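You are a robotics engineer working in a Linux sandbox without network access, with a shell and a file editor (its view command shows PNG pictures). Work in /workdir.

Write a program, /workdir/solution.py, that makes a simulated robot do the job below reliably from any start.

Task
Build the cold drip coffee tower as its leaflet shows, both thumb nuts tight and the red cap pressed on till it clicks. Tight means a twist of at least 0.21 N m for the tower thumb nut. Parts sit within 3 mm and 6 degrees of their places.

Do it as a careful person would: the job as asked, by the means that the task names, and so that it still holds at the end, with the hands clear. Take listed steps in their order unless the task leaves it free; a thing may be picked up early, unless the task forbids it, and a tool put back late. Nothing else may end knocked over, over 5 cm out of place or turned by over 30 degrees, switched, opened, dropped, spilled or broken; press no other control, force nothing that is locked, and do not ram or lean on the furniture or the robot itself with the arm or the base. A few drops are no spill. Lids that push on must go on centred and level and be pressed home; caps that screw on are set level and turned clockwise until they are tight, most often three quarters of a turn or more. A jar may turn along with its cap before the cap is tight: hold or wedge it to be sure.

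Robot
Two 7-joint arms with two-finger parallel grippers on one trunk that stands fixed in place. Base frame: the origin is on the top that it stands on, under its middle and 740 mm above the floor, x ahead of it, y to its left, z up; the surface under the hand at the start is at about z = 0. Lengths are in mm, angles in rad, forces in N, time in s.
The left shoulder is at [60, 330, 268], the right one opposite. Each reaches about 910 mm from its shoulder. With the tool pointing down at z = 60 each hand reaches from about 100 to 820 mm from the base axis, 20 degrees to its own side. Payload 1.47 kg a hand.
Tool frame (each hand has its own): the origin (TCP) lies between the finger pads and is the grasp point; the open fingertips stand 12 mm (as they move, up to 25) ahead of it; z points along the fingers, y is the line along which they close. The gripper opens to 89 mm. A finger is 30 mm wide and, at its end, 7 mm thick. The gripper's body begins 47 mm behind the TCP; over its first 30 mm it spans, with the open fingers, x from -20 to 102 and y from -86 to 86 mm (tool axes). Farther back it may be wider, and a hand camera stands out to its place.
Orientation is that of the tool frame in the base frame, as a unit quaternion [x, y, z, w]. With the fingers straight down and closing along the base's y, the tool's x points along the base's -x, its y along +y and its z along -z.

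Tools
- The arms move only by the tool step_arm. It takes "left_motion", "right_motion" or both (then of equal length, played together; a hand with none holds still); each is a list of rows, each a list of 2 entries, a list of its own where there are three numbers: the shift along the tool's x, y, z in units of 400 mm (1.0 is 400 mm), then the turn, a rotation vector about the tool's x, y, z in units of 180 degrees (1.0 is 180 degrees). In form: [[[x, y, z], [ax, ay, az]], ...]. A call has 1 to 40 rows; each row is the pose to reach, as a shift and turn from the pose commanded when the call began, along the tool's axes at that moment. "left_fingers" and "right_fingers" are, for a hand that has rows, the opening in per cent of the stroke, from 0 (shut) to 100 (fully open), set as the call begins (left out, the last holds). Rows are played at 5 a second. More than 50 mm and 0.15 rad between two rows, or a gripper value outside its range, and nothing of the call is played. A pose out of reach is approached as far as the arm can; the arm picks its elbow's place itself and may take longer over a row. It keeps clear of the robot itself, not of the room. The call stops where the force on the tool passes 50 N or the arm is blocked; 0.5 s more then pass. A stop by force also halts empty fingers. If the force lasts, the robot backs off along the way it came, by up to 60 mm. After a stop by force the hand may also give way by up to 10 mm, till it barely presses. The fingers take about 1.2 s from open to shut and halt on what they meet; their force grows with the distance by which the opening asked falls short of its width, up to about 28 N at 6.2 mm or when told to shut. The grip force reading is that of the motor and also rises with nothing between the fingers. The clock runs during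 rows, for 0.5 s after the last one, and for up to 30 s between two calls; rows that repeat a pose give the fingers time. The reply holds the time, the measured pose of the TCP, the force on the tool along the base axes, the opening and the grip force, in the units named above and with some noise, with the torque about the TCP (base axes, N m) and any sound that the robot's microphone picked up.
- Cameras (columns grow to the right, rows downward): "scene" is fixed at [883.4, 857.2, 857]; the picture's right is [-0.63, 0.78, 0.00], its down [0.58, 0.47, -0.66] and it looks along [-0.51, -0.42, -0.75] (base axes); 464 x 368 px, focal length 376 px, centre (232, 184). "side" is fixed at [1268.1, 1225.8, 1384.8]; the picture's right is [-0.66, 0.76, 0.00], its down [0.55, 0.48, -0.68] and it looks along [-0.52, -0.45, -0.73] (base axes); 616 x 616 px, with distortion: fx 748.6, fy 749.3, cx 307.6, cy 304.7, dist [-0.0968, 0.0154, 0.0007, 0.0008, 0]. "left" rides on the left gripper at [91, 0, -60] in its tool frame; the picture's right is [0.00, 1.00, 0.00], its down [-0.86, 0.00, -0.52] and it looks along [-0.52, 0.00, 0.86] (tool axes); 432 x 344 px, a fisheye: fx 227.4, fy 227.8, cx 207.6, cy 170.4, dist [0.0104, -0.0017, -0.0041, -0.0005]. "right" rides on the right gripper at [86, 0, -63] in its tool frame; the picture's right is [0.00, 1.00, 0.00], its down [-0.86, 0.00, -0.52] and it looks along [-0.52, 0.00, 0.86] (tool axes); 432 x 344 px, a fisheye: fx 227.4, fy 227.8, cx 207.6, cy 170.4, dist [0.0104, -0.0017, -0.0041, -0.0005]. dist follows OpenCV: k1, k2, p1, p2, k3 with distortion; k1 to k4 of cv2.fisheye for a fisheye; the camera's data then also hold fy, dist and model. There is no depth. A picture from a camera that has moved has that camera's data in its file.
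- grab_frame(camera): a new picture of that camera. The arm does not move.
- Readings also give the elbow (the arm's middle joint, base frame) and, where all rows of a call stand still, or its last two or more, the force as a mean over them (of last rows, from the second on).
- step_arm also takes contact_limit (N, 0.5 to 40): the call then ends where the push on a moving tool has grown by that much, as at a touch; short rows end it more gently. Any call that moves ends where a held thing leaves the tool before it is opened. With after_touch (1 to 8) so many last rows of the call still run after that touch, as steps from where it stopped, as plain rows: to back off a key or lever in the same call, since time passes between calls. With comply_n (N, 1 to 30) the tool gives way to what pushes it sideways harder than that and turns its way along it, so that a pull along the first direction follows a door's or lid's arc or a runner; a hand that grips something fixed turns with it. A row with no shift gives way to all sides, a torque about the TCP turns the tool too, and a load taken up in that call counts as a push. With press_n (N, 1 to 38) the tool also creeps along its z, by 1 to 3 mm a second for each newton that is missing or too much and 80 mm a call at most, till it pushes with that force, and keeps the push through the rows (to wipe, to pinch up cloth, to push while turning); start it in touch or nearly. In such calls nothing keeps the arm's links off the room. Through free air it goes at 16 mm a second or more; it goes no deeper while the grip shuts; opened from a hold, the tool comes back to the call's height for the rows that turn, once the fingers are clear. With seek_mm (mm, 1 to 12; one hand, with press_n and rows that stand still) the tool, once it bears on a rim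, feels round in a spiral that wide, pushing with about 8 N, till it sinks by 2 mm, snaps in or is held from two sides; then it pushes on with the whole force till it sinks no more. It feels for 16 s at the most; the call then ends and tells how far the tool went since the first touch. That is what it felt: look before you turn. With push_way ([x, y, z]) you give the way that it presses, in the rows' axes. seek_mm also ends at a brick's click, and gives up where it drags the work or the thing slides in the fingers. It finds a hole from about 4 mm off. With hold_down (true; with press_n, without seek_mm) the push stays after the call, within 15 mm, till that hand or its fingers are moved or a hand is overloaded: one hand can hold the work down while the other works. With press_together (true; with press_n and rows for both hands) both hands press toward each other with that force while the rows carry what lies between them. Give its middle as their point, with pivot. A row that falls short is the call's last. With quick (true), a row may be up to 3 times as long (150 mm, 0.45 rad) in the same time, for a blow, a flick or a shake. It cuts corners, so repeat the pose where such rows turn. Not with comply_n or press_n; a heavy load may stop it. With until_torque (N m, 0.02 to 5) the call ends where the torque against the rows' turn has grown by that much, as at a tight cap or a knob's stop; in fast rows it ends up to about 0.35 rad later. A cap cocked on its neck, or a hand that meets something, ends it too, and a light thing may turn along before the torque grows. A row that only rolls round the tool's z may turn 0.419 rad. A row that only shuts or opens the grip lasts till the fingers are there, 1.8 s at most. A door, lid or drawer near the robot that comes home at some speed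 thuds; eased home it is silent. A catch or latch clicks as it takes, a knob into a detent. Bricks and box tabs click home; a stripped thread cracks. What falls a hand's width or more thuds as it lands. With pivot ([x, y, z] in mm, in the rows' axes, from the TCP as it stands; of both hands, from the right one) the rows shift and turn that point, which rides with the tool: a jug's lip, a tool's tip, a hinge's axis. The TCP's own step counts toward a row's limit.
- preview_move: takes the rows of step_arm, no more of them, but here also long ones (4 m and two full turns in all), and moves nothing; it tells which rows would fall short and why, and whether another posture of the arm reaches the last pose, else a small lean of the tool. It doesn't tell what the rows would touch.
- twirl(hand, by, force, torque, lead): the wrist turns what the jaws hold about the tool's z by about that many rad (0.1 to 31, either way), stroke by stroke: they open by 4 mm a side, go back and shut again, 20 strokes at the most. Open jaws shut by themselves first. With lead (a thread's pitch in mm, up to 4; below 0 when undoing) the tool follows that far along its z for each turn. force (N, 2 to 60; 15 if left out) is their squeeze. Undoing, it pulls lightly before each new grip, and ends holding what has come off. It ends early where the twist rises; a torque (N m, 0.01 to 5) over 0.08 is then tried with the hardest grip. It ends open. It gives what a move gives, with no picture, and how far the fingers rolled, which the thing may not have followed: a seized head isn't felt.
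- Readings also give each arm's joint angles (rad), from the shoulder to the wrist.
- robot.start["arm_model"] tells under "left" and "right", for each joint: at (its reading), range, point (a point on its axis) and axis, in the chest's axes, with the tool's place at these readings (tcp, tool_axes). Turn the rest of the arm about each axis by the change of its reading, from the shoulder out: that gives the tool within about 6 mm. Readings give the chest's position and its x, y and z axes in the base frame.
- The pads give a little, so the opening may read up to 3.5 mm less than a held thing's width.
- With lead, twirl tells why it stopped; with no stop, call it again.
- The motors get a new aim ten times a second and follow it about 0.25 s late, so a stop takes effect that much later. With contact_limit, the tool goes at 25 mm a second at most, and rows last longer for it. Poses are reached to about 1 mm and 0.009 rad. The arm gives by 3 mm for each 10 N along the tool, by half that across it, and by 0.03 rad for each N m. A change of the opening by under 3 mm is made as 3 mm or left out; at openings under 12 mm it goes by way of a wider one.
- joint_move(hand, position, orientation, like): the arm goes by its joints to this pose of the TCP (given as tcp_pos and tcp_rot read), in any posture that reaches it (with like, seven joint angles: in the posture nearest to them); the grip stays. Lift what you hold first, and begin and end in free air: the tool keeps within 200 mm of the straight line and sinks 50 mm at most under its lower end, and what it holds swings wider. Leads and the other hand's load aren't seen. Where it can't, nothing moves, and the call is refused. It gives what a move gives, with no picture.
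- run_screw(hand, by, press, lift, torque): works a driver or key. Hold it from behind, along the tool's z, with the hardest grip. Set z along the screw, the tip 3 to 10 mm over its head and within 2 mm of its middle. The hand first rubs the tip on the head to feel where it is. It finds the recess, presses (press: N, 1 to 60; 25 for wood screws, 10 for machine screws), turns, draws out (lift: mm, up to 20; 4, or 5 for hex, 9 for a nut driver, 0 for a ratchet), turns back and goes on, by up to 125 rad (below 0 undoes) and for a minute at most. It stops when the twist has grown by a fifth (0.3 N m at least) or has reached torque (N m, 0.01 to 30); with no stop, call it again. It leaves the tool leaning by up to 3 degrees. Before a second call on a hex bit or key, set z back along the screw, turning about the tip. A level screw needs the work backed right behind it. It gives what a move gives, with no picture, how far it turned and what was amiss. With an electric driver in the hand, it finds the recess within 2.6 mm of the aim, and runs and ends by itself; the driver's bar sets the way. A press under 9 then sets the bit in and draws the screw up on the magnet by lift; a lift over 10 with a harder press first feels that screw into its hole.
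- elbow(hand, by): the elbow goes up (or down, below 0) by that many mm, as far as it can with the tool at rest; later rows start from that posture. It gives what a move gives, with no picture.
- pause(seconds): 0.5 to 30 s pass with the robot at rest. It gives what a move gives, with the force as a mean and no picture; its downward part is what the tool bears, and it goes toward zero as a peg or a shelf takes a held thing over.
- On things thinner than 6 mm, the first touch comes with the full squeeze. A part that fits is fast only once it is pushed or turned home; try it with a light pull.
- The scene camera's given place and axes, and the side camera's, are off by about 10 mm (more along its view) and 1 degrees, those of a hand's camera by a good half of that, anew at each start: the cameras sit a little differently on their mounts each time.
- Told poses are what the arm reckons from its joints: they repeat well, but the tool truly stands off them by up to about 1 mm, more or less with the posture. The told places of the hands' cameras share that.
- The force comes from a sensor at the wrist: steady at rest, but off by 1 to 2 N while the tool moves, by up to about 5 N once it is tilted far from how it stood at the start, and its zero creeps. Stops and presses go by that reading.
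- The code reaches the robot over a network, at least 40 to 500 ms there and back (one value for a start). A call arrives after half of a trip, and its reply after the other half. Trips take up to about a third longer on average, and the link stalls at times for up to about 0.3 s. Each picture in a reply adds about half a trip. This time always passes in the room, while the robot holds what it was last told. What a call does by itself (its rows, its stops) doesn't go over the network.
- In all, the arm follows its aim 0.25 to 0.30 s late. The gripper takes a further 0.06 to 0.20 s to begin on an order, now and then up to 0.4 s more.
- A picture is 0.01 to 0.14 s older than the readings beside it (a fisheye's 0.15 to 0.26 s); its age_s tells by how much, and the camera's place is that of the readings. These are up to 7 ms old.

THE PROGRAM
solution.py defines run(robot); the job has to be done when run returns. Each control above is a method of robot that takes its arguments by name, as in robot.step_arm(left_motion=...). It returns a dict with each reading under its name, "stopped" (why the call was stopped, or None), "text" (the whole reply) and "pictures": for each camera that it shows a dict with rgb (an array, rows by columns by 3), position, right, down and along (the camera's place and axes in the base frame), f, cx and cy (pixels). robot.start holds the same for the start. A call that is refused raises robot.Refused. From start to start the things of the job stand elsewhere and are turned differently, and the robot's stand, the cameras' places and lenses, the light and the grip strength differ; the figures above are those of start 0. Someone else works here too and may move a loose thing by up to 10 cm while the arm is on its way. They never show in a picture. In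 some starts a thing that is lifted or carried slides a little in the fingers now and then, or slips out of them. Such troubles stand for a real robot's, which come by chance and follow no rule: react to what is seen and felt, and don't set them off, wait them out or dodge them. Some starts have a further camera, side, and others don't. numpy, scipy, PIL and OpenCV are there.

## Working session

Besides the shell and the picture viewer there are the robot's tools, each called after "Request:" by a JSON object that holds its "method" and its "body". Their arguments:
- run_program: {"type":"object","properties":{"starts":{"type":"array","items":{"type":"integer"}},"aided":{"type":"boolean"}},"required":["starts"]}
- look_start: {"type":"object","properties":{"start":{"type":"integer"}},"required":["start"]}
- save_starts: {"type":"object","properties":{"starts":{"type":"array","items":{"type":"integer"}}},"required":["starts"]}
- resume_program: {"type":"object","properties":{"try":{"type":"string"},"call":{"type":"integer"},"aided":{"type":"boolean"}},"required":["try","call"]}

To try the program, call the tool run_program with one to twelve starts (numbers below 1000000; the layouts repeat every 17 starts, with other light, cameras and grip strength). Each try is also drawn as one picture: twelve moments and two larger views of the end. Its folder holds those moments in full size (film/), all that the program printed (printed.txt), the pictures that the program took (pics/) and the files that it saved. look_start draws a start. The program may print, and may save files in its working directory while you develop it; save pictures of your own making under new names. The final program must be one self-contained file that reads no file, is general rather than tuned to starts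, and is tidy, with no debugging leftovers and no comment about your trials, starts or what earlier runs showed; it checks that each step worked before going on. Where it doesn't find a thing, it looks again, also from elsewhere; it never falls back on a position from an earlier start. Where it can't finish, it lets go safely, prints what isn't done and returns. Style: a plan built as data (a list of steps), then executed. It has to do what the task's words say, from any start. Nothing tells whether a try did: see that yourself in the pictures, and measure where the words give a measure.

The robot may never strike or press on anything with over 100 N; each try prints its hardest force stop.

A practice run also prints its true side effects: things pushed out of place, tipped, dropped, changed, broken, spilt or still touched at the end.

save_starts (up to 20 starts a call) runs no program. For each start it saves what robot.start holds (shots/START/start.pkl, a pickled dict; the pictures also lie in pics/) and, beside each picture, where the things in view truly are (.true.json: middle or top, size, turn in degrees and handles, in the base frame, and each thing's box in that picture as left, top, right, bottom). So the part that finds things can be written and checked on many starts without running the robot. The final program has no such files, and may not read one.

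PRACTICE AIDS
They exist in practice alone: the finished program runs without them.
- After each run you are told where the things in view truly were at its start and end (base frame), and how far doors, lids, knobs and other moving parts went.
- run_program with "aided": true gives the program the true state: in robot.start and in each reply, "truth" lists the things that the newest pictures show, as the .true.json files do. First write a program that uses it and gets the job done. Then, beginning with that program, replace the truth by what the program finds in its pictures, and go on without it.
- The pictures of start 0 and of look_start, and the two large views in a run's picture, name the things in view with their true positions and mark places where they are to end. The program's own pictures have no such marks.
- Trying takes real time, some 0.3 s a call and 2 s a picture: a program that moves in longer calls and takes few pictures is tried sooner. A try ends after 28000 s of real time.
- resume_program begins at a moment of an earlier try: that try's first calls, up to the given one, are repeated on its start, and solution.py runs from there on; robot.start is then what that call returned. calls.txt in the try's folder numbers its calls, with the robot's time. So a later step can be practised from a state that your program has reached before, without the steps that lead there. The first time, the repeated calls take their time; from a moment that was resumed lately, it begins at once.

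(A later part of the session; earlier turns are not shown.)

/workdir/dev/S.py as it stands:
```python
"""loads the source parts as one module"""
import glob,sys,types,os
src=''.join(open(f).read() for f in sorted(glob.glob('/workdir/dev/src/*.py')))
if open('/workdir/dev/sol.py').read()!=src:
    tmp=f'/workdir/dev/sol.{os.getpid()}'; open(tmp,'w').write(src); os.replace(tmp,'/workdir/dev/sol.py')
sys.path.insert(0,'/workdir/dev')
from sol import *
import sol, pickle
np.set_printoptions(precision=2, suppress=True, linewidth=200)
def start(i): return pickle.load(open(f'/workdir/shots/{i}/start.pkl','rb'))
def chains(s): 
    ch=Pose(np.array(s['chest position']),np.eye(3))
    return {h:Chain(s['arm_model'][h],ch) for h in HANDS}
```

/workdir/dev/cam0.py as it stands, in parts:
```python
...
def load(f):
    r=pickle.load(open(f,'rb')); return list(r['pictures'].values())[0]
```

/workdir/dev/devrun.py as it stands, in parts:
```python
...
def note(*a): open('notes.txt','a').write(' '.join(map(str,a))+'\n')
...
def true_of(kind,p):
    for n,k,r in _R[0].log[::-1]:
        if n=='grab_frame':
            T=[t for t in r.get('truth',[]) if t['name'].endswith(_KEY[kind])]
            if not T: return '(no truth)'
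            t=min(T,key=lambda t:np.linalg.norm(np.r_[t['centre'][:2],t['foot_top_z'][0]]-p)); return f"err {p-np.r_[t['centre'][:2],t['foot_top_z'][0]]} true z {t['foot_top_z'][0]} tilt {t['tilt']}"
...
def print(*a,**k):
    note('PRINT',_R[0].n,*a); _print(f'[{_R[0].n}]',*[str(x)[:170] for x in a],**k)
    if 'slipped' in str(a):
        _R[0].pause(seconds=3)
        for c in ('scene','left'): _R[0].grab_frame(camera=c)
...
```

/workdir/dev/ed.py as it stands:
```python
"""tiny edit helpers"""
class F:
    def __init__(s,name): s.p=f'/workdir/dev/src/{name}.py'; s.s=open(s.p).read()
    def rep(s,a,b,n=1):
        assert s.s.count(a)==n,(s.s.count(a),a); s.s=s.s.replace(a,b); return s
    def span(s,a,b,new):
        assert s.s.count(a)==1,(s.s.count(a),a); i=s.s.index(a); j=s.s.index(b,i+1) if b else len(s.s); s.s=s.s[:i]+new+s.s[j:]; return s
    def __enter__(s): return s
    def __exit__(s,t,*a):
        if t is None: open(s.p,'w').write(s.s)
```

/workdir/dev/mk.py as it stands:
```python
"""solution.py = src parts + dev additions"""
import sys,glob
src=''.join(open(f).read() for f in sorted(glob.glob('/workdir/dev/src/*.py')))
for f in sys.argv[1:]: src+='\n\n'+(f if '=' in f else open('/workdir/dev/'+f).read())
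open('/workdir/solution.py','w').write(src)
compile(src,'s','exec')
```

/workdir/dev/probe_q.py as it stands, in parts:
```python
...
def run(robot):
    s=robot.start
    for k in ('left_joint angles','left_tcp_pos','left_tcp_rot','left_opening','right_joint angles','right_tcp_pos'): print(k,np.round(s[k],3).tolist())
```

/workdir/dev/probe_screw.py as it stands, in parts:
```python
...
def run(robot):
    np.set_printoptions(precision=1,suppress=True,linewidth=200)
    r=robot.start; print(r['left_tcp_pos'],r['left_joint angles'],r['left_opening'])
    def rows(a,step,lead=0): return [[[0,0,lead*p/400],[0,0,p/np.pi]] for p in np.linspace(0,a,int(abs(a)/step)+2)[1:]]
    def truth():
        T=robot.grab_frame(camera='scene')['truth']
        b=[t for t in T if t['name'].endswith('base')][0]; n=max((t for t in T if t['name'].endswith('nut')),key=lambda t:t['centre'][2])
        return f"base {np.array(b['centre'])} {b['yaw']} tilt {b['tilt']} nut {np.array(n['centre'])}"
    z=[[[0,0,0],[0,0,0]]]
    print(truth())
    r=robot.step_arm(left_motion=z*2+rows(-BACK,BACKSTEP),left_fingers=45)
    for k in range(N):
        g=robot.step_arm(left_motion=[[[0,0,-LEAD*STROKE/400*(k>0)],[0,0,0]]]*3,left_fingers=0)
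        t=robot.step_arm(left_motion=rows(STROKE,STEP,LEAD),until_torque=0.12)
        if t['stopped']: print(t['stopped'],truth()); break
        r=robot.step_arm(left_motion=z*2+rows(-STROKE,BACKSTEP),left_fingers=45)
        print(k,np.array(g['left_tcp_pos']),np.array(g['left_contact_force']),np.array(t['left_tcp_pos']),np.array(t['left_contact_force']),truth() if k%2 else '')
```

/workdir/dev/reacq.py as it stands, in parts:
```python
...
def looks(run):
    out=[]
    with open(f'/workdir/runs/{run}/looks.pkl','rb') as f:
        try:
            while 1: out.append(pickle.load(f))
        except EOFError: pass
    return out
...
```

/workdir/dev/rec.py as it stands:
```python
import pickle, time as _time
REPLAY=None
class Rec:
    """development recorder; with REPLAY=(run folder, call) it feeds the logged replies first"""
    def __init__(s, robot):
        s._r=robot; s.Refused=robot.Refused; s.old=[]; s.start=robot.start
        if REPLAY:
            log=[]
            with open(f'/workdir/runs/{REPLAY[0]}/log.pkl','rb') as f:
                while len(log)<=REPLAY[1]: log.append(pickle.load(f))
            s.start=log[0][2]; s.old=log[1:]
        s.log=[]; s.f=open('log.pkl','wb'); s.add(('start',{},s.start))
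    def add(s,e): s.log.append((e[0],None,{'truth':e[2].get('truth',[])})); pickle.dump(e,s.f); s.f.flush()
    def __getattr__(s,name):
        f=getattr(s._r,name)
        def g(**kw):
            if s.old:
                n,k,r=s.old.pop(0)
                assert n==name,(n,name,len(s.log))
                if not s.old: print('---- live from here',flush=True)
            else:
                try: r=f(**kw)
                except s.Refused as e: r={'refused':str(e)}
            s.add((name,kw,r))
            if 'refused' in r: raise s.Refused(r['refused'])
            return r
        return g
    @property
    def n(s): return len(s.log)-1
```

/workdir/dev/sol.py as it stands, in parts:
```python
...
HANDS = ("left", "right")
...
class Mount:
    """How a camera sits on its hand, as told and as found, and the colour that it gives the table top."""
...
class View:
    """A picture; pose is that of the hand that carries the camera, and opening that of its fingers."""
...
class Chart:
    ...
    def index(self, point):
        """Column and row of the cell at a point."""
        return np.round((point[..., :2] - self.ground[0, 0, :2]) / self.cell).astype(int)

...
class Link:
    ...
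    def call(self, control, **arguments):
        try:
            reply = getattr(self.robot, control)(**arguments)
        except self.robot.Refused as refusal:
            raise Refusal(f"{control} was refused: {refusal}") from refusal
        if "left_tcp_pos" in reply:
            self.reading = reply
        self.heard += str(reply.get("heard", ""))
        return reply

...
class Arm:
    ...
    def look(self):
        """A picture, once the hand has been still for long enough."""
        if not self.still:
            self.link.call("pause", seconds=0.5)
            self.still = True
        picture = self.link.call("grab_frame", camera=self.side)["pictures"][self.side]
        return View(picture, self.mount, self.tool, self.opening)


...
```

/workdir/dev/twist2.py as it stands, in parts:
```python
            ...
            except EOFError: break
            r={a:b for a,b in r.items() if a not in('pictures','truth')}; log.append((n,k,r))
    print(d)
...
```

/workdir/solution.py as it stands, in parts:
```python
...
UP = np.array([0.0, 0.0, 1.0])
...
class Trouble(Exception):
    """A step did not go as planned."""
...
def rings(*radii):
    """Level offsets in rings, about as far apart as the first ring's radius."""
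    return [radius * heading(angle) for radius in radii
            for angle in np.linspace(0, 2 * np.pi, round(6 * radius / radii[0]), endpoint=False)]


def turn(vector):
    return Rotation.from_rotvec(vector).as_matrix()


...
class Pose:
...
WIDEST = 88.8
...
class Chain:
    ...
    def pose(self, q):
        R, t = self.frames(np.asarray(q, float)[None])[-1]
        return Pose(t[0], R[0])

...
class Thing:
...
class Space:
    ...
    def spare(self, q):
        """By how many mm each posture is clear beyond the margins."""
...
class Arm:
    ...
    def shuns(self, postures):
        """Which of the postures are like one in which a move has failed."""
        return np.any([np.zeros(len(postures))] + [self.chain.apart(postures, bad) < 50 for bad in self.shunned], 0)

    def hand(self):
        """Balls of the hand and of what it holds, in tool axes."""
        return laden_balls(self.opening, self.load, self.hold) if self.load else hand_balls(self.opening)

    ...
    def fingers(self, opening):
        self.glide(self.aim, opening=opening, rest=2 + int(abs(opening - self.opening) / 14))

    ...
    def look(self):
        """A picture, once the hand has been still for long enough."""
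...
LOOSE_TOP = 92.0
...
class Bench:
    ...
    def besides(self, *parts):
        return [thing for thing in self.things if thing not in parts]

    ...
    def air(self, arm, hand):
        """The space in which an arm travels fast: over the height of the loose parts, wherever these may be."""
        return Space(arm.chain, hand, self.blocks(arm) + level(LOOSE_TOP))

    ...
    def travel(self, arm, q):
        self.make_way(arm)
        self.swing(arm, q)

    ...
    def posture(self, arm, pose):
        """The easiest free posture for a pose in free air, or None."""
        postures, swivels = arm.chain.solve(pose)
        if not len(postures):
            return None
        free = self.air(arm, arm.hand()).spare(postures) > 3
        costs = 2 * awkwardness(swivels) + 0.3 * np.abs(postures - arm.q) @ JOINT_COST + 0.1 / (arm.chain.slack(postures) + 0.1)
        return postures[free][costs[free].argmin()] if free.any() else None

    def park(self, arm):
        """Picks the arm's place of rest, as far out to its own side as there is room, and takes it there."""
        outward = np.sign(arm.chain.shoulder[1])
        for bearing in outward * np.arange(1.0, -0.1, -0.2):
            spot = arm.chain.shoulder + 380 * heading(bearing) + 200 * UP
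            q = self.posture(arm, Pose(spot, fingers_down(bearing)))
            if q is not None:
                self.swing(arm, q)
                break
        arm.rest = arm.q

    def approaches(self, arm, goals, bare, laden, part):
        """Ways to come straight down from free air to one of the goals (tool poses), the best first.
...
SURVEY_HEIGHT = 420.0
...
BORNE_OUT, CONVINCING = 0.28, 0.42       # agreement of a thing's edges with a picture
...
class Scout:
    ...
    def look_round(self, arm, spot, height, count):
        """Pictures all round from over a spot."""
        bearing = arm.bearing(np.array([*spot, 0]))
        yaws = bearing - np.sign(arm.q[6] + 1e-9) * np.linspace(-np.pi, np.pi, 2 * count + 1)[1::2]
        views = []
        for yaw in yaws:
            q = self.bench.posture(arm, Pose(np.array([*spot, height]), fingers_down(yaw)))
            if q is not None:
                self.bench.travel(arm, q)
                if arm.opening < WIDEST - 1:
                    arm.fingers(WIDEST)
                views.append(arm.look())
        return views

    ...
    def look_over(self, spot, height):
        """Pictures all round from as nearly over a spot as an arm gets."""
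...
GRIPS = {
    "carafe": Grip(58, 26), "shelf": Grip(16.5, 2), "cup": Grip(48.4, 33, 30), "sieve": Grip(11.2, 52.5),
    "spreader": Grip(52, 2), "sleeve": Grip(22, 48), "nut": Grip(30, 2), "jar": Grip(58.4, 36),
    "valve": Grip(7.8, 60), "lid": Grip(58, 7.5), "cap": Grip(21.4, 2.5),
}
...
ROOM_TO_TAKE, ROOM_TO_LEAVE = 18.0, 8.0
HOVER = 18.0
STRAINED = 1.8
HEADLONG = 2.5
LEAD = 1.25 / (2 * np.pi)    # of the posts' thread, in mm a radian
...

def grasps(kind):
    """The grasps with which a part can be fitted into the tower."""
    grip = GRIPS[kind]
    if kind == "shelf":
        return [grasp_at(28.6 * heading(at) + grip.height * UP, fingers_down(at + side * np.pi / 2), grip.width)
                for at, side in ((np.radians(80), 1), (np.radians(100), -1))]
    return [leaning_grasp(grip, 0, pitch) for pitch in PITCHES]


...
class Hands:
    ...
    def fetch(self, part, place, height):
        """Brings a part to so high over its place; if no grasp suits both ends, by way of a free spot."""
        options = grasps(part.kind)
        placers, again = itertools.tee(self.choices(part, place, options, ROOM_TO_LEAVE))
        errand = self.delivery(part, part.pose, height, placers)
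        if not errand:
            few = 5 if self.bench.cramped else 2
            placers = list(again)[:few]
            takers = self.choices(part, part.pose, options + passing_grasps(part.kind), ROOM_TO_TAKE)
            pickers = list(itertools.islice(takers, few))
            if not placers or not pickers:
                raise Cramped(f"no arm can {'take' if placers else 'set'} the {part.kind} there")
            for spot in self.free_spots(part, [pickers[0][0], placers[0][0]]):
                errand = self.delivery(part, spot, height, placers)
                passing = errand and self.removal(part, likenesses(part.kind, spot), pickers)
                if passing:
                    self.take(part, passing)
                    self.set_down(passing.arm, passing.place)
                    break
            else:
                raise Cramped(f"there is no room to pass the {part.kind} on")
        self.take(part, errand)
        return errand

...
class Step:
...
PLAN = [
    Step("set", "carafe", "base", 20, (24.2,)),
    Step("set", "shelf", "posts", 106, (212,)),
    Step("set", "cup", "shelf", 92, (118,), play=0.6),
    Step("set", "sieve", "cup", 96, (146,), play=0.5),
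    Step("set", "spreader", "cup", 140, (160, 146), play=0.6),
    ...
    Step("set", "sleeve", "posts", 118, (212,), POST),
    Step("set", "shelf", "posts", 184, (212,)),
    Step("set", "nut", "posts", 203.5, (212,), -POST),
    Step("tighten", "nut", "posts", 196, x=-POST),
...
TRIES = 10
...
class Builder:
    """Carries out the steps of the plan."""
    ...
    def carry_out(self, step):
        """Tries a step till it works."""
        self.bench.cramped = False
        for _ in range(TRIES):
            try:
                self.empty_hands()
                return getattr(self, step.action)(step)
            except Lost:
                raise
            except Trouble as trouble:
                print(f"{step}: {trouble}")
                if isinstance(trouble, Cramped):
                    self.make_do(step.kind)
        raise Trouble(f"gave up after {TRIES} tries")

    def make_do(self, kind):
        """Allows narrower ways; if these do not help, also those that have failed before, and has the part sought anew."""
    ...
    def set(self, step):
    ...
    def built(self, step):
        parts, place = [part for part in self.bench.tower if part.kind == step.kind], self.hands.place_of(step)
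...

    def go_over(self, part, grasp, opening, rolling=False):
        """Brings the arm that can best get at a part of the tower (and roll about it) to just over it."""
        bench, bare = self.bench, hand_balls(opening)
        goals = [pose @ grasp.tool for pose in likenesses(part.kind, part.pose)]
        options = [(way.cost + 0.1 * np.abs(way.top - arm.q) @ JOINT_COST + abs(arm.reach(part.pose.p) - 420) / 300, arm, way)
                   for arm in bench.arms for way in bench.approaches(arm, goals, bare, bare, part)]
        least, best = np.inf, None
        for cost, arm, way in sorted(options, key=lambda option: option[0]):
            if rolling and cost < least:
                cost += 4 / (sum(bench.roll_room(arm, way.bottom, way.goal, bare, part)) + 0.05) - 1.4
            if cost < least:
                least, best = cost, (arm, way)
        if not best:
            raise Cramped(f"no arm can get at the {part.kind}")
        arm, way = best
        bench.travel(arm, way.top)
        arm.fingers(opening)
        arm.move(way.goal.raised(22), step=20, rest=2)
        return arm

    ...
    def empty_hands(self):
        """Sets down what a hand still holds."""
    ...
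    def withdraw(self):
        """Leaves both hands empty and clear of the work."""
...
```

```bash
cd /workdir/dev && cp -r src old/src_058 && cat > /tmp/e1.py <<'E'
from ed import F
with F('55_bench') as f:
    f.rep("free = self.air(arm, arm.hand()).spare(postures) > 3\n","free = (self.air(arm, arm.hand()).spare(postures) > 3) & ~arm.shuns(postures)\n")
with F('60_scout') as f:
    f.rep('''        """Pictures all round from over a spot."""''','''        """Pictures all round from over a spot, as far as the arm gets there."""''')
    f.rep('''            if q is not None:
                self.bench.travel(arm, q)
                if arm.opening < WIDEST - 1:
                    arm.fingers(WIDEST)
                views.append(arm.look())
''','''            if q is None:
                continue
            try:
                self.bench.travel(arm, q)
            except Trouble as trouble:
                print(f"While looking round: {trouble}")
                continue
            if arm.opening < WIDEST - 1:
                arm.fingers(WIDEST)
            views.append(arm.look())
''')
with F('70_build') as f:
    f.rep('''def grasps(kind):
    """The grasps with which a part can be fitted into the tower."""
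    grip = GRIPS[kind]
''','''def grasps(kind, higher=0.0):
    """The grasps with which a part can be fitted into the tower."""
    grip = replace(GRIPS[kind], height=GRIPS[kind].height + higher)
''')
    f.rep("        options = grasps(part.kind)\n","        options = grasps(part.kind, OVER_RIM * (part.pose.p[2] > LOOSE_TOP))\n")
    f.rep("HOVER = 18.0\n","HOVER = 18.0\nOVER_RIM = 6.0    # a part that lies askew in the tower is gripped so much higher\n")
with F('80_plan') as f:
    f.rep('''    Step("set", "shelf", "posts", 184, (212,)),
''','''    Step("check", "spreader", "cup", 140, (160, 146), play=0.6),
    Step("set", "shelf", "posts", 184, (212,)),
''')
    f.rep('''        """Tries a step till it works."""
        self.bench.cramped = False
        for _ in range(TRIES):
            try:
                self.empty_hands()
                return getattr(self, step.action)(step)
            except Lost:
                raise
            except Trouble as trouble:
                print(f"{step}: {trouble}")
                if isinstance(trouble, Cramped):
                    self.make_do(step.kind)
''','''        """Tries a step till it works; where a trouble comes back, the arms start afresh from their places of rest."""
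        self.bench.cramped, troubles = False, []
        for _ in range(TRIES):
            try:
                self.empty_hands()
                if troubles and troubles[-1] in troubles[:-1]:
                    self.withdraw()
                return getattr(self, step.action)(step)
            except Lost:
                raise
            except Trouble as trouble:
                print(f"{step}: {trouble}")
                troubles.append(str(trouble))
                if isinstance(trouble, Cramped):
                    self.make_do(step.kind)
''')
    f.rep('''    def go_over(self,''','''    def check(self, step):
        """Looks again at a part that is about to be covered; if it has been jolted out of its seat, it is set anew."""
        bench = self.bench
        if step.kind not in [part.kind for part in bench.tower]:
            self.set(step)
        part = self.built(step)
        views = self.scout.look_over(part.pose.p, 270) or self.scout.look_over(part.pose.p, SURVEY_HEIGHT)
        askew = [part.pose @ Pose(by + 4 * UP, turn(np.cross(by, UP) / 30)) for by in rings(5)]
        spread = np.array([2, 2, 1.5, 0.03, 0.03, 0])
        score, seen = best_fit(views, part.kind, [part.pose] + askew, spread, bench.besides(part))
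        if score > BORNE_OUT and seen.tilt > 0.09:
            part.pose = seen
            bench.tower.remove(part)
            bench.loose.append(part)
            raise Trouble(f"the {part.kind} lies askew")

    def go_over(self,''')
E
PYTHONPATH=. python /tmp/e1.py && cat > probe_check.py <<'E'
import types
def run(robot):
    saved=pickle.load(open('/workdir/shots/356/start.pkl','rb'))
    now=robot.start
    R=Rec(robot); _R[0]=R; R.start=saved
    b=Builder(R); B=b.bench; B.link.reading=now; _B[0]=b
    S=[]
    with open('/workdir/runs/059_start356/looks.pkl','rb') as f:
        while True:
            try: S.append(pickle.load(f))
            except EOFError: break
    s=[x for x in S if x['tag']=='step' and x['step']=='set the shelf'][1]
    T=lambda L:[Thing(k,Pose(*p)) for k,p in L]
    B.tower,B.loose,B.furniture=T(s['tower']),T(s['loose']),T(s['furniture']); B.top,B.room,B.missing=s['top'],s['room'],s['missing']
    for arm,a in zip(B.arms,s['arms']): arm.mount.pose=Pose(*a['mount']); arm.mount.paint=a['paint']; arm.rest=a['rest']; arm.aim=arm.tool
    for step in PLAN[7:9]: b.carry_out(step)
    b.withdraw()
E
cat >> devrun.py <<'E'
_bf=best_fit
def best_fit(views,kind,poses,spread,others,*a):
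    r=_bf(views,kind,poses,spread,others,*a)
    if kind=='spreader' and len(poses)==7:
        each=[_bf(views,kind,[p],spread,others,*a) for p in poses]
        note('   CHECK',len(views),[(round(float(s),2),round(float(np.degrees(p.tilt)),1)) for s,p in each],'seen-thought',r[1].p-poses[0].p,true_of(kind,r[1].p))
    return r
E
python mk.py rec.py devrun.py probe_check.py; grep -n "^def run" ../solution.py
```

```text
2326:def run(robot):
2414:def run(robot):
2427:def run(robot):
```

Request:
{"method": "resume_program", "body": {"try": "058_start356", "call": 238, "aided": true}}

```text
start 356: the program ran to its end; ended at 567 s after 89 calls; force stops 0; side effects: none; picture: runs/067_start356/film.png
truly, at the start (base frame, mm): drip tower base middle [244.0, 301.0, 106.0], turned -80.0 degrees; amber carafe middle [494.0, 345.0, 33.0], turned -90.0 degrees; tower shelf middle [218.0, 19.0, 6.0], turned -110.0 degrees; white filter cup middle [425.0, 207.0, 27.0], turned 38.0 degrees; stemmed sieve middle [455.0, 100.0, 32.0], turned -122.0 degrees; black drip spreader middle [346.0, 99.0, 8.0], turned 26.0 degrees; brass post sleeve middle [540.0, 68.0, 33.0], turned 136.0 degrees; brass post sleeve middle [505.0, 545.0, 33.0], turned 56.0 degrees; tower shelf middle [346.0, 713.0, 6.0], turned 130.0 degrees; clear water jar middle [413.0, 545.0, 34.0], turned 94.0 degrees; drip valve middle [322.0, 515.0, 44.0], turned 117.0 degrees; wooden jar lid middle [415.0, 309.0, 8.0], turned -168.0 degrees; tower thumb nut middle [513.0, 265.0, 8.0], turned 77.0 degrees; tower thumb nut middle [387.0, 427.0, 8.0], turned -83.0 degrees; red valve cap middle [522.0, 433.0, 8.0], turned 19.0 degrees; cold drip tower leaflet middle [27.0, 636.0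, 133.0], turned 88.0 degrees
truly, at the end (base frame, mm): drip tower base middle [245.0, 301.0, 106.0], turned -80.0 degrees; amber carafe middle [245.0, 302.0, 53.0], turned -50.0 degrees; tower shelf middle [245.0, 301.0, 112.0], turned -80.0 degrees; white filter cup middle [244.0, 301.0, 119.0], turned -2.0 degrees; stemmed sieve middle [243.0, 300.0, 128.0], turned -100.0 degrees; black drip spreader middle [245.0, 301.0, 148.0], turned 34.0 degrees; brass post sleeve middle [232.0, 370.0, 151.0], turned 167.0 degrees; brass post sleeve middle [256.0, 232.0, 151.0], turned -171.0 degrees; tower shelf middle [245.0, 301.0, 190.0], turned 99.0 degrees; clear water jar middle [413.0, 545.0, 34.0], turned 94.0 degrees; drip valve middle [322.0, 515.0, 44.0], turned 117.0 degrees; wooden jar lid middle [415.0, 309.0, 8.0], turned -168.0 degrees; tower thumb nut middle [513.0, 265.0, 8.0], turned 77.0 degrees; tower thumb nut middle [387.0, 427.0, 8.0], turned -83.0 degrees; red valve cap middle [522.0, 433.0, 8.0], turned 19.0 degrees; cold drip tower leaflet middle [27.0, 636.0, 133.0], turned 88.0 degrees
[13] check the spreader: the spreader lies askew
```

```bash
cd /workdir && cut -c1-330 runs/067_start356/notes.txt; ls runs/067_start356/pics | grep png | tr '\n' ' '
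```

```text
== 0 425s check the spreader
   CHECK 3 [(0.19, 0.9), (0.14, 9.6), (0.51, 9.7), (0.54, 11.3), (0.27, 8.9), (0.17, 9.4), (0.14, 8.7)] seen-thought [-6.2 -2.9  4.7] err [-1.6 -0.7  5.3] true z 139.0 tilt 11
PRINT 13 check the spreader: the spreader lies askew
   21 confirm left err [-1.4 -1.   6.2] true z 139.0 tilt 11
   23 confirm left err [-1.6 -1.1  6.4] true z 139.0 tilt 11
   28 carry left [ 1.2 -0.6 -0.7  2.5  2.7 -1.2  1.5]
   30 sight_load 0.56 hold [-0.2  0.1 30.4] tilt 0.7 err [-0.7  0.5  1.3] true z 177.0 tilt 1
   30 sight place-base [0. 0. 0.] base err [-0.8  0.1  0.3] true z 0.0 tilt 0
   32 sight_load 0.53 hold [-0.2  0.1 30.4] tilt 0.3 err [-0.8 -0.1  0.9] true z 163.0 tilt 1
   32 sight place-base [0. 0. 0.] base err [-1.   0.1  0.2] true z 0.0 tilt 0
   34 lower 0.9 F [-0.1  0.1  0.6]
   37 inspect spreader 0.59 seen-thought [ 0.5 -0.3  1.1] err [-0.5 -0.3  1.1] true z 140.0 tilt 0
   CHECK 3 [(0.54, 0.3), (0.47, 5.1), (0.45, 6.4), (0.47, 4.7), (0.47, 3.8), (0.49, 3.3), (0.49, 4.0)] seen-thought [-0.3 -0.  -0.2] err [-0.8  0.2 -0.2] true z 140.0 tilt 0
== 51 501s set the shelf
   60 confirm left err [-0.5  0.2  0. ] true z 0.0 tilt 0
   62 confirm left err [-0.6  0.5  0.8] true z 0.0 tilt 0
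   71 carry left [-1.9  0.6  2.4  2.3  2.8 -1.3 -0.9]
   73 sight_load 0.68 hold [  0.6 -28.8  27.2] tilt 0.5 err [-0.1  0.6  1. ] true z 229.0 tilt 0
   73 sight place-base [ 0.  -0.2  0. ] base err [-0.5  0.9  0.1] true z 0.0 tilt 0
   75 sight_load 0.66 hold [  0.6 -28.8  27.2] tilt 0.2 err [-0.6  1.1  1.2] true z 215.0 tilt 1
   75 sight place-base [0. 0. 0.] base err [-0.6  1.   0.1] true z 0.0 tilt 0
   77 lower 0.5 F [ 0.  -0.1  1. ]
   80 inspect shelf 0.62 seen-thought [0.  0.1 0.7] err [-0.6  1.1  0.7] true z 184.0 tilt 0
287_left.png 291_left.png 294_left.png 302_left.png 304_left.png 308_left.png 312_left.png 314_left.png 319_left.png 328_left.png 331_left.png 334_left.png 344_left.png 346_left.png 349_left.png 358_left.png 360_left.png 365_left.png 
```

```bash
cd /workdir/dev && cat > askew.py <<'E'
from S import *
def load(d):
    log=[];S=[]
    for name,out in(('log',log),('looks',S)):
        with open(f'/workdir/runs/{d}/{name}.pkl','rb') as f:
            while True:
                try: out.append(pickle.load(f))
                except EOFError: break
    return log,S
def view(log,n,s):
    side=log[n][1]['camera']; r=next(log[m][2] for m in range(n,-1,-1) if side+'_tcp_pos' in log[m][2])
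    a=s['arms'][HANDS.index(side)]; m=Mount(Pose(*a['mount']),Pose(*a['mount']),a['paint'])
    return View(log[n][2]['pictures'][side],m,Pose(np.array(r[side+'_tcp_pos']),Rotation.from_quat(r[side+'_tcp_rot']).as_matrix()),r[side+'_opening'])
def test(tag,views,s):
    T=[Thing(k,Pose(*p)) for k,p in s['tower']]; part=[t for t in T if t.kind=='spreader'][0]; others=[t for t in T if t is not part]
    G=[part.pose]+[part.pose @ Pose(by + 4 * UP, turn(np.cross(by, UP) / 30)) for by in rings(5)]
    for sp in ([2,2,1.5,.03,.03,0],[3,3,3,.15,.15,0]):
        each=[best_fit(views,'spreader',[p],np.array(sp),others) for p in G]
        print(tag,sp[3],[(round(float(a),2),round(float(np.degrees(p.tilt)),1)) for a,p in each])
log,S=load('067_start356'); s=S[0]
N=[i for i,e in enumerate(log) if e[0]=='grab_frame']; print(N)
test('askew',[view(log,n,s) for n in N[:3]],s)
test('seated',[view(log,n,s) for n in N if 38<n<=51],s)
for n in N[:3]+[n for n in N if 38<n<=51]: test(f'  one {n}',[view(log,n,s)],s)
for d in ['057_start347','057_start348','057_start349','057_start350','059_start356','059_start357']:
    log,S=load(d)
    s=[x for x in S if x['tag']=='step' and x['step']=='set the sleeve on one post'][0]
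    test(d,[view(log,s['n'],s)],s)
E
python askew.py
```

```text
[7, 10, 13, 21, 23, 26, 30, 32, 37, 45, 48, 51, 60, 62, 65, 73, 75, 80]
askew 0.03 [(0.19, 0.9), (0.14, 9.6), (0.51, 9.7), (0.54, 11.3), (0.27, 8.9), (0.17, 9.4), (0.14, 8.7)]
askew 0.15 [(0.28, 19.3), (0.21, 18.5), (0.56, 12.9), (0.56, 12.8), (0.56, 12.6), (0.16, 9.6), (0.15, 1.2)]
seated 0.03 [(0.54, 0.3), (0.48, 5.0), (0.45, 6.1), (0.46, 4.9), (0.48, 3.8), (0.49, 3.3), (0.49, 4.0)]
seated 0.15 [(0.54, 0.5), (0.54, 0.8), (0.54, 0.6), (0.54, 0.3), (0.54, 0.2), (0.54, 0.5), (0.54, 0.8)]
  one 7 0.03 [(0.17, 0.5), (0.18, 9.7), (0.49, 10.9), (0.53, 9.7), (0.24, 8.4), (0.13, 9.5), (0.15, 10.0)]
  one 7 0.15 [(0.23, 10.9), (0.22, 18.3), (0.52, 14.8), (0.52, 12.7), (0.26, 6.8), (0.22, 16.3), (0.17, 16.9)]
  one 10 0.03 [(0.28, 0.7), (0.23, 10.7), (0.39, 10.0), (0.59, 10.6), (0.31, 9.5), (0.24, 9.7), (0.26, 10.4)]
  one 10 0.15 [(0.61, 19.6), (0.46, 17.1), (0.63, 20.5), (0.61, 20.1), (0.57, 18.6), (0.57, 9.3), (0.37, 3.7)]
  one 13 0.03 [(0.23, 0.4), (0.2, 9.9), (0.48, 10.3), (0.58, 11.1), (0.37, 9.5), (0.19, 9.8), (0.22, 9.3)]
  one 13 0.15 [(0.25, 7.6), (0.28, 15.1), (0.61, 13.6), (0.63, 14.5), (0.62, 13.2), (0.21, 12.6), (0.22, 7.3)]
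  one 45 0.03 [(0.56, 0.4), (0.45, 8.0), (0.42, 9.1), (0.57, 10.1), (0.45, 9.4), (0.43, 8.5), (0.45, 7.3)]
  one 45 0.15 [(0.63, 11.8), (0.58, 9.4), (0.61, 12.8), (0.63, 12.3), (0.62, 14.0), (0.59, 11.3), (0.56, 7.9)]
  one 48 0.03 [(0.6, 0.2), (0.36, 9.0), (0.31, 9.1), (0.35, 9.2), (0.4, 7.4), (0.46, 5.7), (0.41, 6.3)]
  one 48 0.15 [(0.6, 0.3), (0.6, 0.8), (0.6, 0.4), (0.6, 0.6), (0.59, 1.4), (0.58, 2.2), (0.59, 1.9)]
  one 51 0.03 [(0.48, 0.5), (0.5, 11.4), (0.44, 10.2), (0.4, 9.0), (0.35, 7.5), (0.4, 7.8), (0.4, 9.3)]
  one 51 0.15 [(0.59, 14.3), (0.59, 15.4), (0.53, 17.0), (0.56, 13.4), (0.54, 10.8), (0.56, 12.3), (0.56, 15.7)]
057_start347 0.03 [(0.58, 0.5), (0.4, 3.5), (0.52, 1.2), (0.35, 4.9), (0.27, 8.7), (0.26, 8.8), (0.25, 9.6)]
057_start347 0.15 [(0.58, 0.6), (0.47, 1.4), (0.58, 0.5), (0.58, 0.6), (0.29, 7.3), (0.29, 7.3), (0.25, 9.6)]
057_start348 0.03 [(0.59, 0.1), (0.33, 7.7), (0.17, 10.1), (0.29, 9.0), (0.49, 2.9), (0.48, 3.1), (0.5, 2.6)]
057_start348 0.15 [(0.59, 0.1), (0.46, 1.5), (0.18, 11.4), (0.25, 12.1), (0.59, 0.2), (0.59, 0.3), (0.59, 0.2)]
057_start349 0.03 [(0.58, 0.1), (0.5, 2.5), (0.48, 3.0), (0.49, 2.5), (0.27, 9.1), (0.26, 9.4), (0.29, 7.6)]
057_start349 0.15 [(0.58, 0.0), (0.58, 0.2), (0.58, 0.4), (0.58, 0.3), (0.39, 1.9), (0.31, 5.4), (0.58, 0.2)]
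057_start350 0.03 [(0.55, 0.4), (0.28, 10.5), (0.28, 8.5), (0.33, 5.9), (0.45, 3.0), (0.47, 2.3), (0.3, 8.1)]
057_start350 0.15 [(0.55, 0.5), (0.33, 21.7), (0.28, 8.6), (0.55, 0.7), (0.55, 0.6), (0.55, 0.4), (0.36, 4.1)]
059_start356 0.03 [(0.58, 0.9), (0.41, 5.9), (0.21, 10.0), (0.25, 9.6), (0.4, 9.7), (0.38, 9.0), (0.43, 6.4)]
059_start356 0.15 [(0.58, 9.6), (0.57, 8.6), (0.51, 0.5), (0.33, 20.9), (0.47, 18.9), (0.54, 10.6), (0.58, 9.0)]
059_start357 0.03 [(0.57, 0.1), (0.27, 10.2), (0.21, 9.4), (0.22, 9.1), (0.49, 2.9), (0.51, 2.2), (0.32, 7.0)]
059_start357 0.15 [(0.58, 0.2), (0.29, 9.2), (0.17, 11.8), (0.57, 0.2), (0.57, 0.3), (0.57, 0.3), (0.46, 1.3)]
```

```bash
cd /workdir; ls; ls dev dev/src; wc -l dev/src/*.py; md5sum solution.py dev/old/final_056.py; cat dev/src/80_plan.py
```

```text
dev
pics
runs
shots
solution.py
start0
v
dev:
S.py
askew.py
basefit.py
bias.py
bund.py
cal14.py
cal2.py
cal3.py
cam0.py
carve.py
carve2.py
col0.py
col1.py
colours.pkl
conf.py
dbg1.py
dbg2.py
dbg3.py
dbg_roll.py
dev_post.py
dev_roll.py
devrun.py
diag.py
ed.py
ends.py
ev1.py
exp1.py
f1.py
f2.py
fake.py
fake2.py
fake3.py
fing.py
fing2.py
inhand.py
jm.py
lay
leaf.py
leaf2.py
leaf3.py
leaf4.py
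leaf5.py
leaf6.py
lg.py
lib0.py
m14.pkl
m14b.pkl
m14c.pkl
mk.py
mont.py
moved.py
o1.txt
o2.txt
offs.py
offs2.py
offs3.py
old
opens.py
ov.py
par.sh
pat.py
paths.py
phantom.py
probe_build.py
probe_check.py
probe_fall.py
probe_flip.py
probe_jm.py
probe_many.py
probe_nut.py
probe_q.py
probe_room.py
probe_s.py
probe_screw.py
probe_survey.py
reacq.py
reacq2.py
reacq3.py
reacq4.py
rebuild.py
rec.py
refus.py
roll312.py
roll312b.py
roll312c.py
roll312d.py
roll312e.py
rooms.py
rp.py
series.py
sheet.py
showlog.py
shp.py
shp2.py
shp3.py
shpfit.py
slides.py
slips.py
sol.py
src
st.py
stats.py
sv.py
sv2.py
sv3.py
sv4.py
sway.py
t1.py
t10.py
t11.py
t12.py
t13.py
t14.py
t15.py
t16.py
t17.py
t18.py
t19.py
t2.py
t20.py
t21.py
t3.py
t4.py
t5.py
t6.py
t7.py
t8.py
t9.py
truth.py
twist.py
twist2.py
viz.py

dev/src:
00_head.py
10_kin.py
20_shapes.py
30_see.py
35_find.py
40_space.py
50_arm.py
55_bench.py
60_scout.py
70_build.py
80_plan.py
   135 dev/src/00_head.py
   164 dev/src/10_kin.py
   177 dev/src/20_shapes.py
   235 dev/src/30_see.py
   194 dev/src/35_find.py
   165 dev/src/40_space.py
   161 dev/src/50_arm.py
   229 dev/src/55_bench.py
   207 dev/src/60_scout.py
   433 dev/src/70_build.py
   236 dev/src/80_plan.py
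  2336 total
be89f95bb1e0228b1713905da8ff1993  solution.py
35150adbcfaec7471b8ad74a8a1a56c3  dev/old/final_056.py
# ---------------------------------------------------------------- the job

@dataclass(frozen=True)
class Step:
    action: str
    kind: str
    mate: str              # what takes the part
    seat: float            # height of its foot in its place
    ledges: tuple = ()     # heights of its foot at which it may catch on the way there
    x: float = 0.0         # along the base, from its middle
    play: float = 0.0      # how far it can safely be set off its mate's middle

    def __str__(self):
        return f"{self.action} the {self.kind}" + ("" if not self.x else " on one post" if self.x < 0 else " on the other post")


PLAN = [
    Step("set", "carafe", "base", 20, (24.2,)),
    Step("set", "shelf", "posts", 106, (212,)),
    Step("set", "cup", "shelf", 92, (118,), play=0.6),
    Step("set", "sieve", "cup", 96, (146,), play=0.5),
    Step("set", "spreader", "cup", 140, (160, 146), play=0.6),
    Step("set", "sleeve", "posts", 118, (212,), -POST),
    Step("set", "sleeve", "posts", 118, (212,), POST),
    Step("check", "spreader", "cup", 140, (160, 146), play=0.6),
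    Step("set", "shelf", "posts", 184, (212,)),
    Step("set", "nut", "posts", 203.5, (212,), -POST),
    Step("tighten", "nut", "posts", 196, x=-POST),
    Step("set", "nut", "posts", 203.5, (212,), POST),
    Step("tighten", "nut", "posts", 196, x=POST),
    Step("set", "jar", "shelf", 178, (196,), play=0.6),
    Step("set", "valve", "jar", 182, (246, 185.5), play=0.4),
    Step("set", "lid", "jar", 240, (269, 261, 246), play=0.5),
    Step("set", "cap", "valve", 263, (269,)),
    Step("press", "cap", "valve", 262),
]
TRIES = 10
HARDEST_PUSH = 43.0


class Builder:
    """Carries out the steps of the plan."""

    def __init__(self, robot):
        self.bench = Bench(robot)
        self.scout = Scout(self.bench)
        self.hands = Hands(self.bench, self.scout)

    def carry_out(self, step):
        """Tries a step till it works; where a trouble comes back, the arms start afresh from their places of rest."""
        self.bench.cramped, troubles = False, []
        for _ in range(TRIES):
            try:
                self.empty_hands()
                if troubles and troubles[-1] in troubles[:-1]:
                    self.withdraw()
                return getattr(self, step.action)(step)
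            except Lost:
                raise
            except Trouble as trouble:
                print(f"{step}: {trouble}")
                troubles.append(str(trouble))
                if isinstance(trouble, Cramped):
                    self.make_do(step.kind)
        raise Trouble(f"gave up after {TRIES} tries")

    def make_do(self, kind):
        """Allows narrower ways; if these do not help, also those that have failed before, and has the part sought anew."""
        bench = self.bench
        if bench.cramped:
            for arm in bench.arms:
                arm.shunned.clear()
            for part in bench.besides(*(arm.load for arm in bench.arms)):
                if part.kind == kind:
                    self.scout.forget(part)
        bench.cramped = True

    def find(self, kind):
        """The part of a kind that is nearest to the base; one that has fallen over is stood up first."""
        bench = self.bench
        for _ in range(5):
            for wanted in ("base", kind):
                if wanted in bench.missing:
                    self.scout.hunt(wanted)
            parts = [part for part in bench.loose if part.kind == kind]
            if not parts or not bench.tower:
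                raise Lost(f"the {kind if bench.tower else 'base'} is nowhere to be seen")
            part = min(parts, key=lambda part: (part.pose.tilt < 0.5, np.linalg.norm(part.pose.p - bench.base.pose.p)))
            if part.pose.tilt < 0.5:
                return part
            self.hands.stand_up(part)
        raise Trouble(f"the {kind} does not stay upright")

    def set(self, step):
        bench, hands, part = self.bench, self.hands, self.find(step.kind)
        errand = hands.fetch(part, hands.place_of(step), step.ledges[0] - step.seat + HOVER)
        arm, bench.link.heard = errand.arm, ""
        try:
            hands.seat(arm, step, errand.place)
        except Slip as slip:
            print(f"{step}: {slip}")
        hands.let_go(arm)
        part.pose = hands.place_of(step)
        if self.inspect(arm, part)[0] < BORNE_OUT:
            arm.move(arm.aim.raised(30), rest=2)
            if self.inspect(arm, part)[0] < BORNE_OUT:
                self.scout.forget(part)
                raise Trouble(f"the {part.kind} is not to be seen in its place")
        part.pose = hands.place_of(step)
        bench.loose.remove(part)
        bench.tower.append(part)

    def inspect(self, arm, part, rises=(0,)):
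        """Measures a part of the tower, which may stand higher than thought by any of these; gives agreement and pose."""
        view = arm.look()
        self.scout.follow_tower(view)
        spread = np.array([1, 1, 1.5, 0, 0, 0.01 * (part.kind == "shelf")])
        return best_fit([view], part.kind, [part.pose.raised(rise) for rise in rises], spread, self.bench.besides(part))

    def built(self, step):
        parts, place = [part for part in self.bench.tower if part.kind == step.kind], self.hands.place_of(step)
        return min(parts, key=lambda part: np.linalg.norm(part.pose.p - place.p))

    def check(self, step):
        """Looks again at a part that is about to be covered; if it has been jolted out of its seat, it is set anew."""
        bench = self.bench
        if step.kind not in [part.kind for part in bench.tower]:
            self.set(step)
        part = self.built(step)
        views = self.scout.look_over(part.pose.p, 270) or self.scout.look_over(part.pose.p, SURVEY_HEIGHT)
        askew = [part.pose @ Pose(by + 4 * UP, turn(np.cross(by, UP) / 30)) for by in rings(5)]
        spread = np.array([2, 2, 1.5, 0.03, 0.03, 0])
        score, seen = best_fit(views, part.kind, [part.pose] + askew, spread, bench.besides(part))
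        if score > BORNE_OUT and seen.tilt > 0.09:
            part.pose = seen
            bench.tower.remove(part)
            bench.loose.append(part)
            raise Trouble(f"the {part.kind} lies askew")

    def go_over(self, part, grasp, opening, rolling=False):
        """Brings the arm that can best get at a part of the tower (and roll about it) to just over it."""
        bench, bare = self.bench, hand_balls(opening)
        goals = [pose @ grasp.tool for pose in likenesses(part.kind, part.pose)]
        options = [(way.cost + 0.1 * np.abs(way.top - arm.q) @ JOINT_COST + abs(arm.reach(part.pose.p) - 420) / 300, arm, way)
                   for arm in bench.arms for way in bench.approaches(arm, goals, bare, bare, part)]
        least, best = np.inf, None
        for cost, arm, way in sorted(options, key=lambda option: option[0]):
            if rolling and cost < least:
                cost += 4 / (sum(bench.roll_room(arm, way.bottom, way.goal, bare, part)) + 0.05) - 1.4
            if cost < least:
                least, best = cost, (arm, way)
        if not best:
            raise Cramped(f"no arm can get at the {part.kind}")
        arm, way = best
        bench.travel(arm, way.top)
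        arm.fingers(opening)
        arm.move(way.goal.raised(22), step=20, rest=2)
        return arm

    def tighten(self, step):
        """Runs a nut down its thread, looking at it between rounds of strokes, till it takes the twist."""
        nut, grasp = self.built(step), grasps("nut")[0]
        opening = grasp.opening(10)
        arm, tight = self.go_over(nut, grasp, opening, rolling=True), False
        for _ in range(6):
            score, seen = self.inspect(arm, nut, step.seat - nut.pose.p[2] + np.arange(4) * 2.5)
            if score < BORNE_OUT:
                raise Trouble("the nut is not to be seen on its post")
            left = np.clip(seen.p[2] - step.seat, 0, 7.5)
            nut.pose = self.hands.place_of(step).raised(left)
            if tight and left < 2.5:
                return
            middle = Pose(upright(*seen.p[:2], step.seat + 3)(grasp.tool.p), fingers_down(arm.aim.yaw))
            arm.move(middle, step=4, contact_limit=6)
            tight = self.hands.screw(arm, nut, middle, left / LEAD)
            arm.fingers(opening)
            arm.move(middle.raised(24), step=8, rest=2)
        raise Trouble("the nut does not get tight")

    def press(self, step):
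        """Pushes on the cap with the shut fingers, a little harder each time and straight down, till it clicks."""
        link, cap = self.bench.link, self.built(step)
        if link.clicked:
            return
        top = grasp_at(14.9 * UP, fingers_down(0), 0)
        arm = self.go_over(cap, top, 0)
        score, seen = self.inspect(arm, cap, (-3, 0, 3))
        if score < BORNE_OUT:
            raise Trouble("the cap is not to be seen on the valve")
        goal = Pose(seen(top.tool.p), arm.aim.R)
        arm.move(goal.raised(5), step=5, rest=2, contact_limit=6)
        idle = arm.read("contact_force")[2]
        arm.glide(goal.raised(-6), step=1, contact_limit=4)
        aims, touch = [arm.aim], arm.tool.p
        while not link.clicked and len(aims) < 16 and arm.read("contact_force")[2] - idle < HARDEST_PUSH:
            aims.append(aims[-1].shifted(0.8 * (touch - arm.tool.p) * FLAT - 1.3 * UP))
            if arm.glide(aims[-1], rest=1):
                break
            arm.aim = aims[-1]
        arm.glide_through([aim for aim in aims[::-1] if aim.p[2] >= arm.aim.p[2]] + [aims[0].raised(2)])
        arm.move(goal.raised(25), step=10, rest=2)
        if not link.clicked:
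            raise Trouble("the cap did not click")

    def empty_hands(self):
        """Sets down what a hand still holds."""
        for arm in self.bench.arms:
            if arm.load and not arm.holding:
                self.scout.forget(arm.load)
                arm.load = None
            elif arm.load:
                self.hands.put_away(arm)
            elif arm.read("gripper_force") > 10 and arm.opening > 3:
                self.hands.let_go(arm)

    def withdraw(self):
        """Leaves both hands empty and clear of the work."""
        retreats = [functools.partial(self.bench.make_way, arm) for arm in self.bench.arms]
        for move in [self.empty_hands, self.hands.unload] + retreats:
            try:
                move()
            except Trouble as trouble:
                print(f"While clearing the hands: {trouble}")


def run(robot):
    builder, left = Builder(robot), list(PLAN)
    try:
        builder.scout.survey()
        while left:
            builder.carry_out(left[0])
            left.pop(0)
    except Exception as trouble:
        print(f"Stopped: {trouble}.")
    builder.withdraw()
    print("Not done: " + "; ".join(map(str, left)) if left else "The tower is built.")
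```

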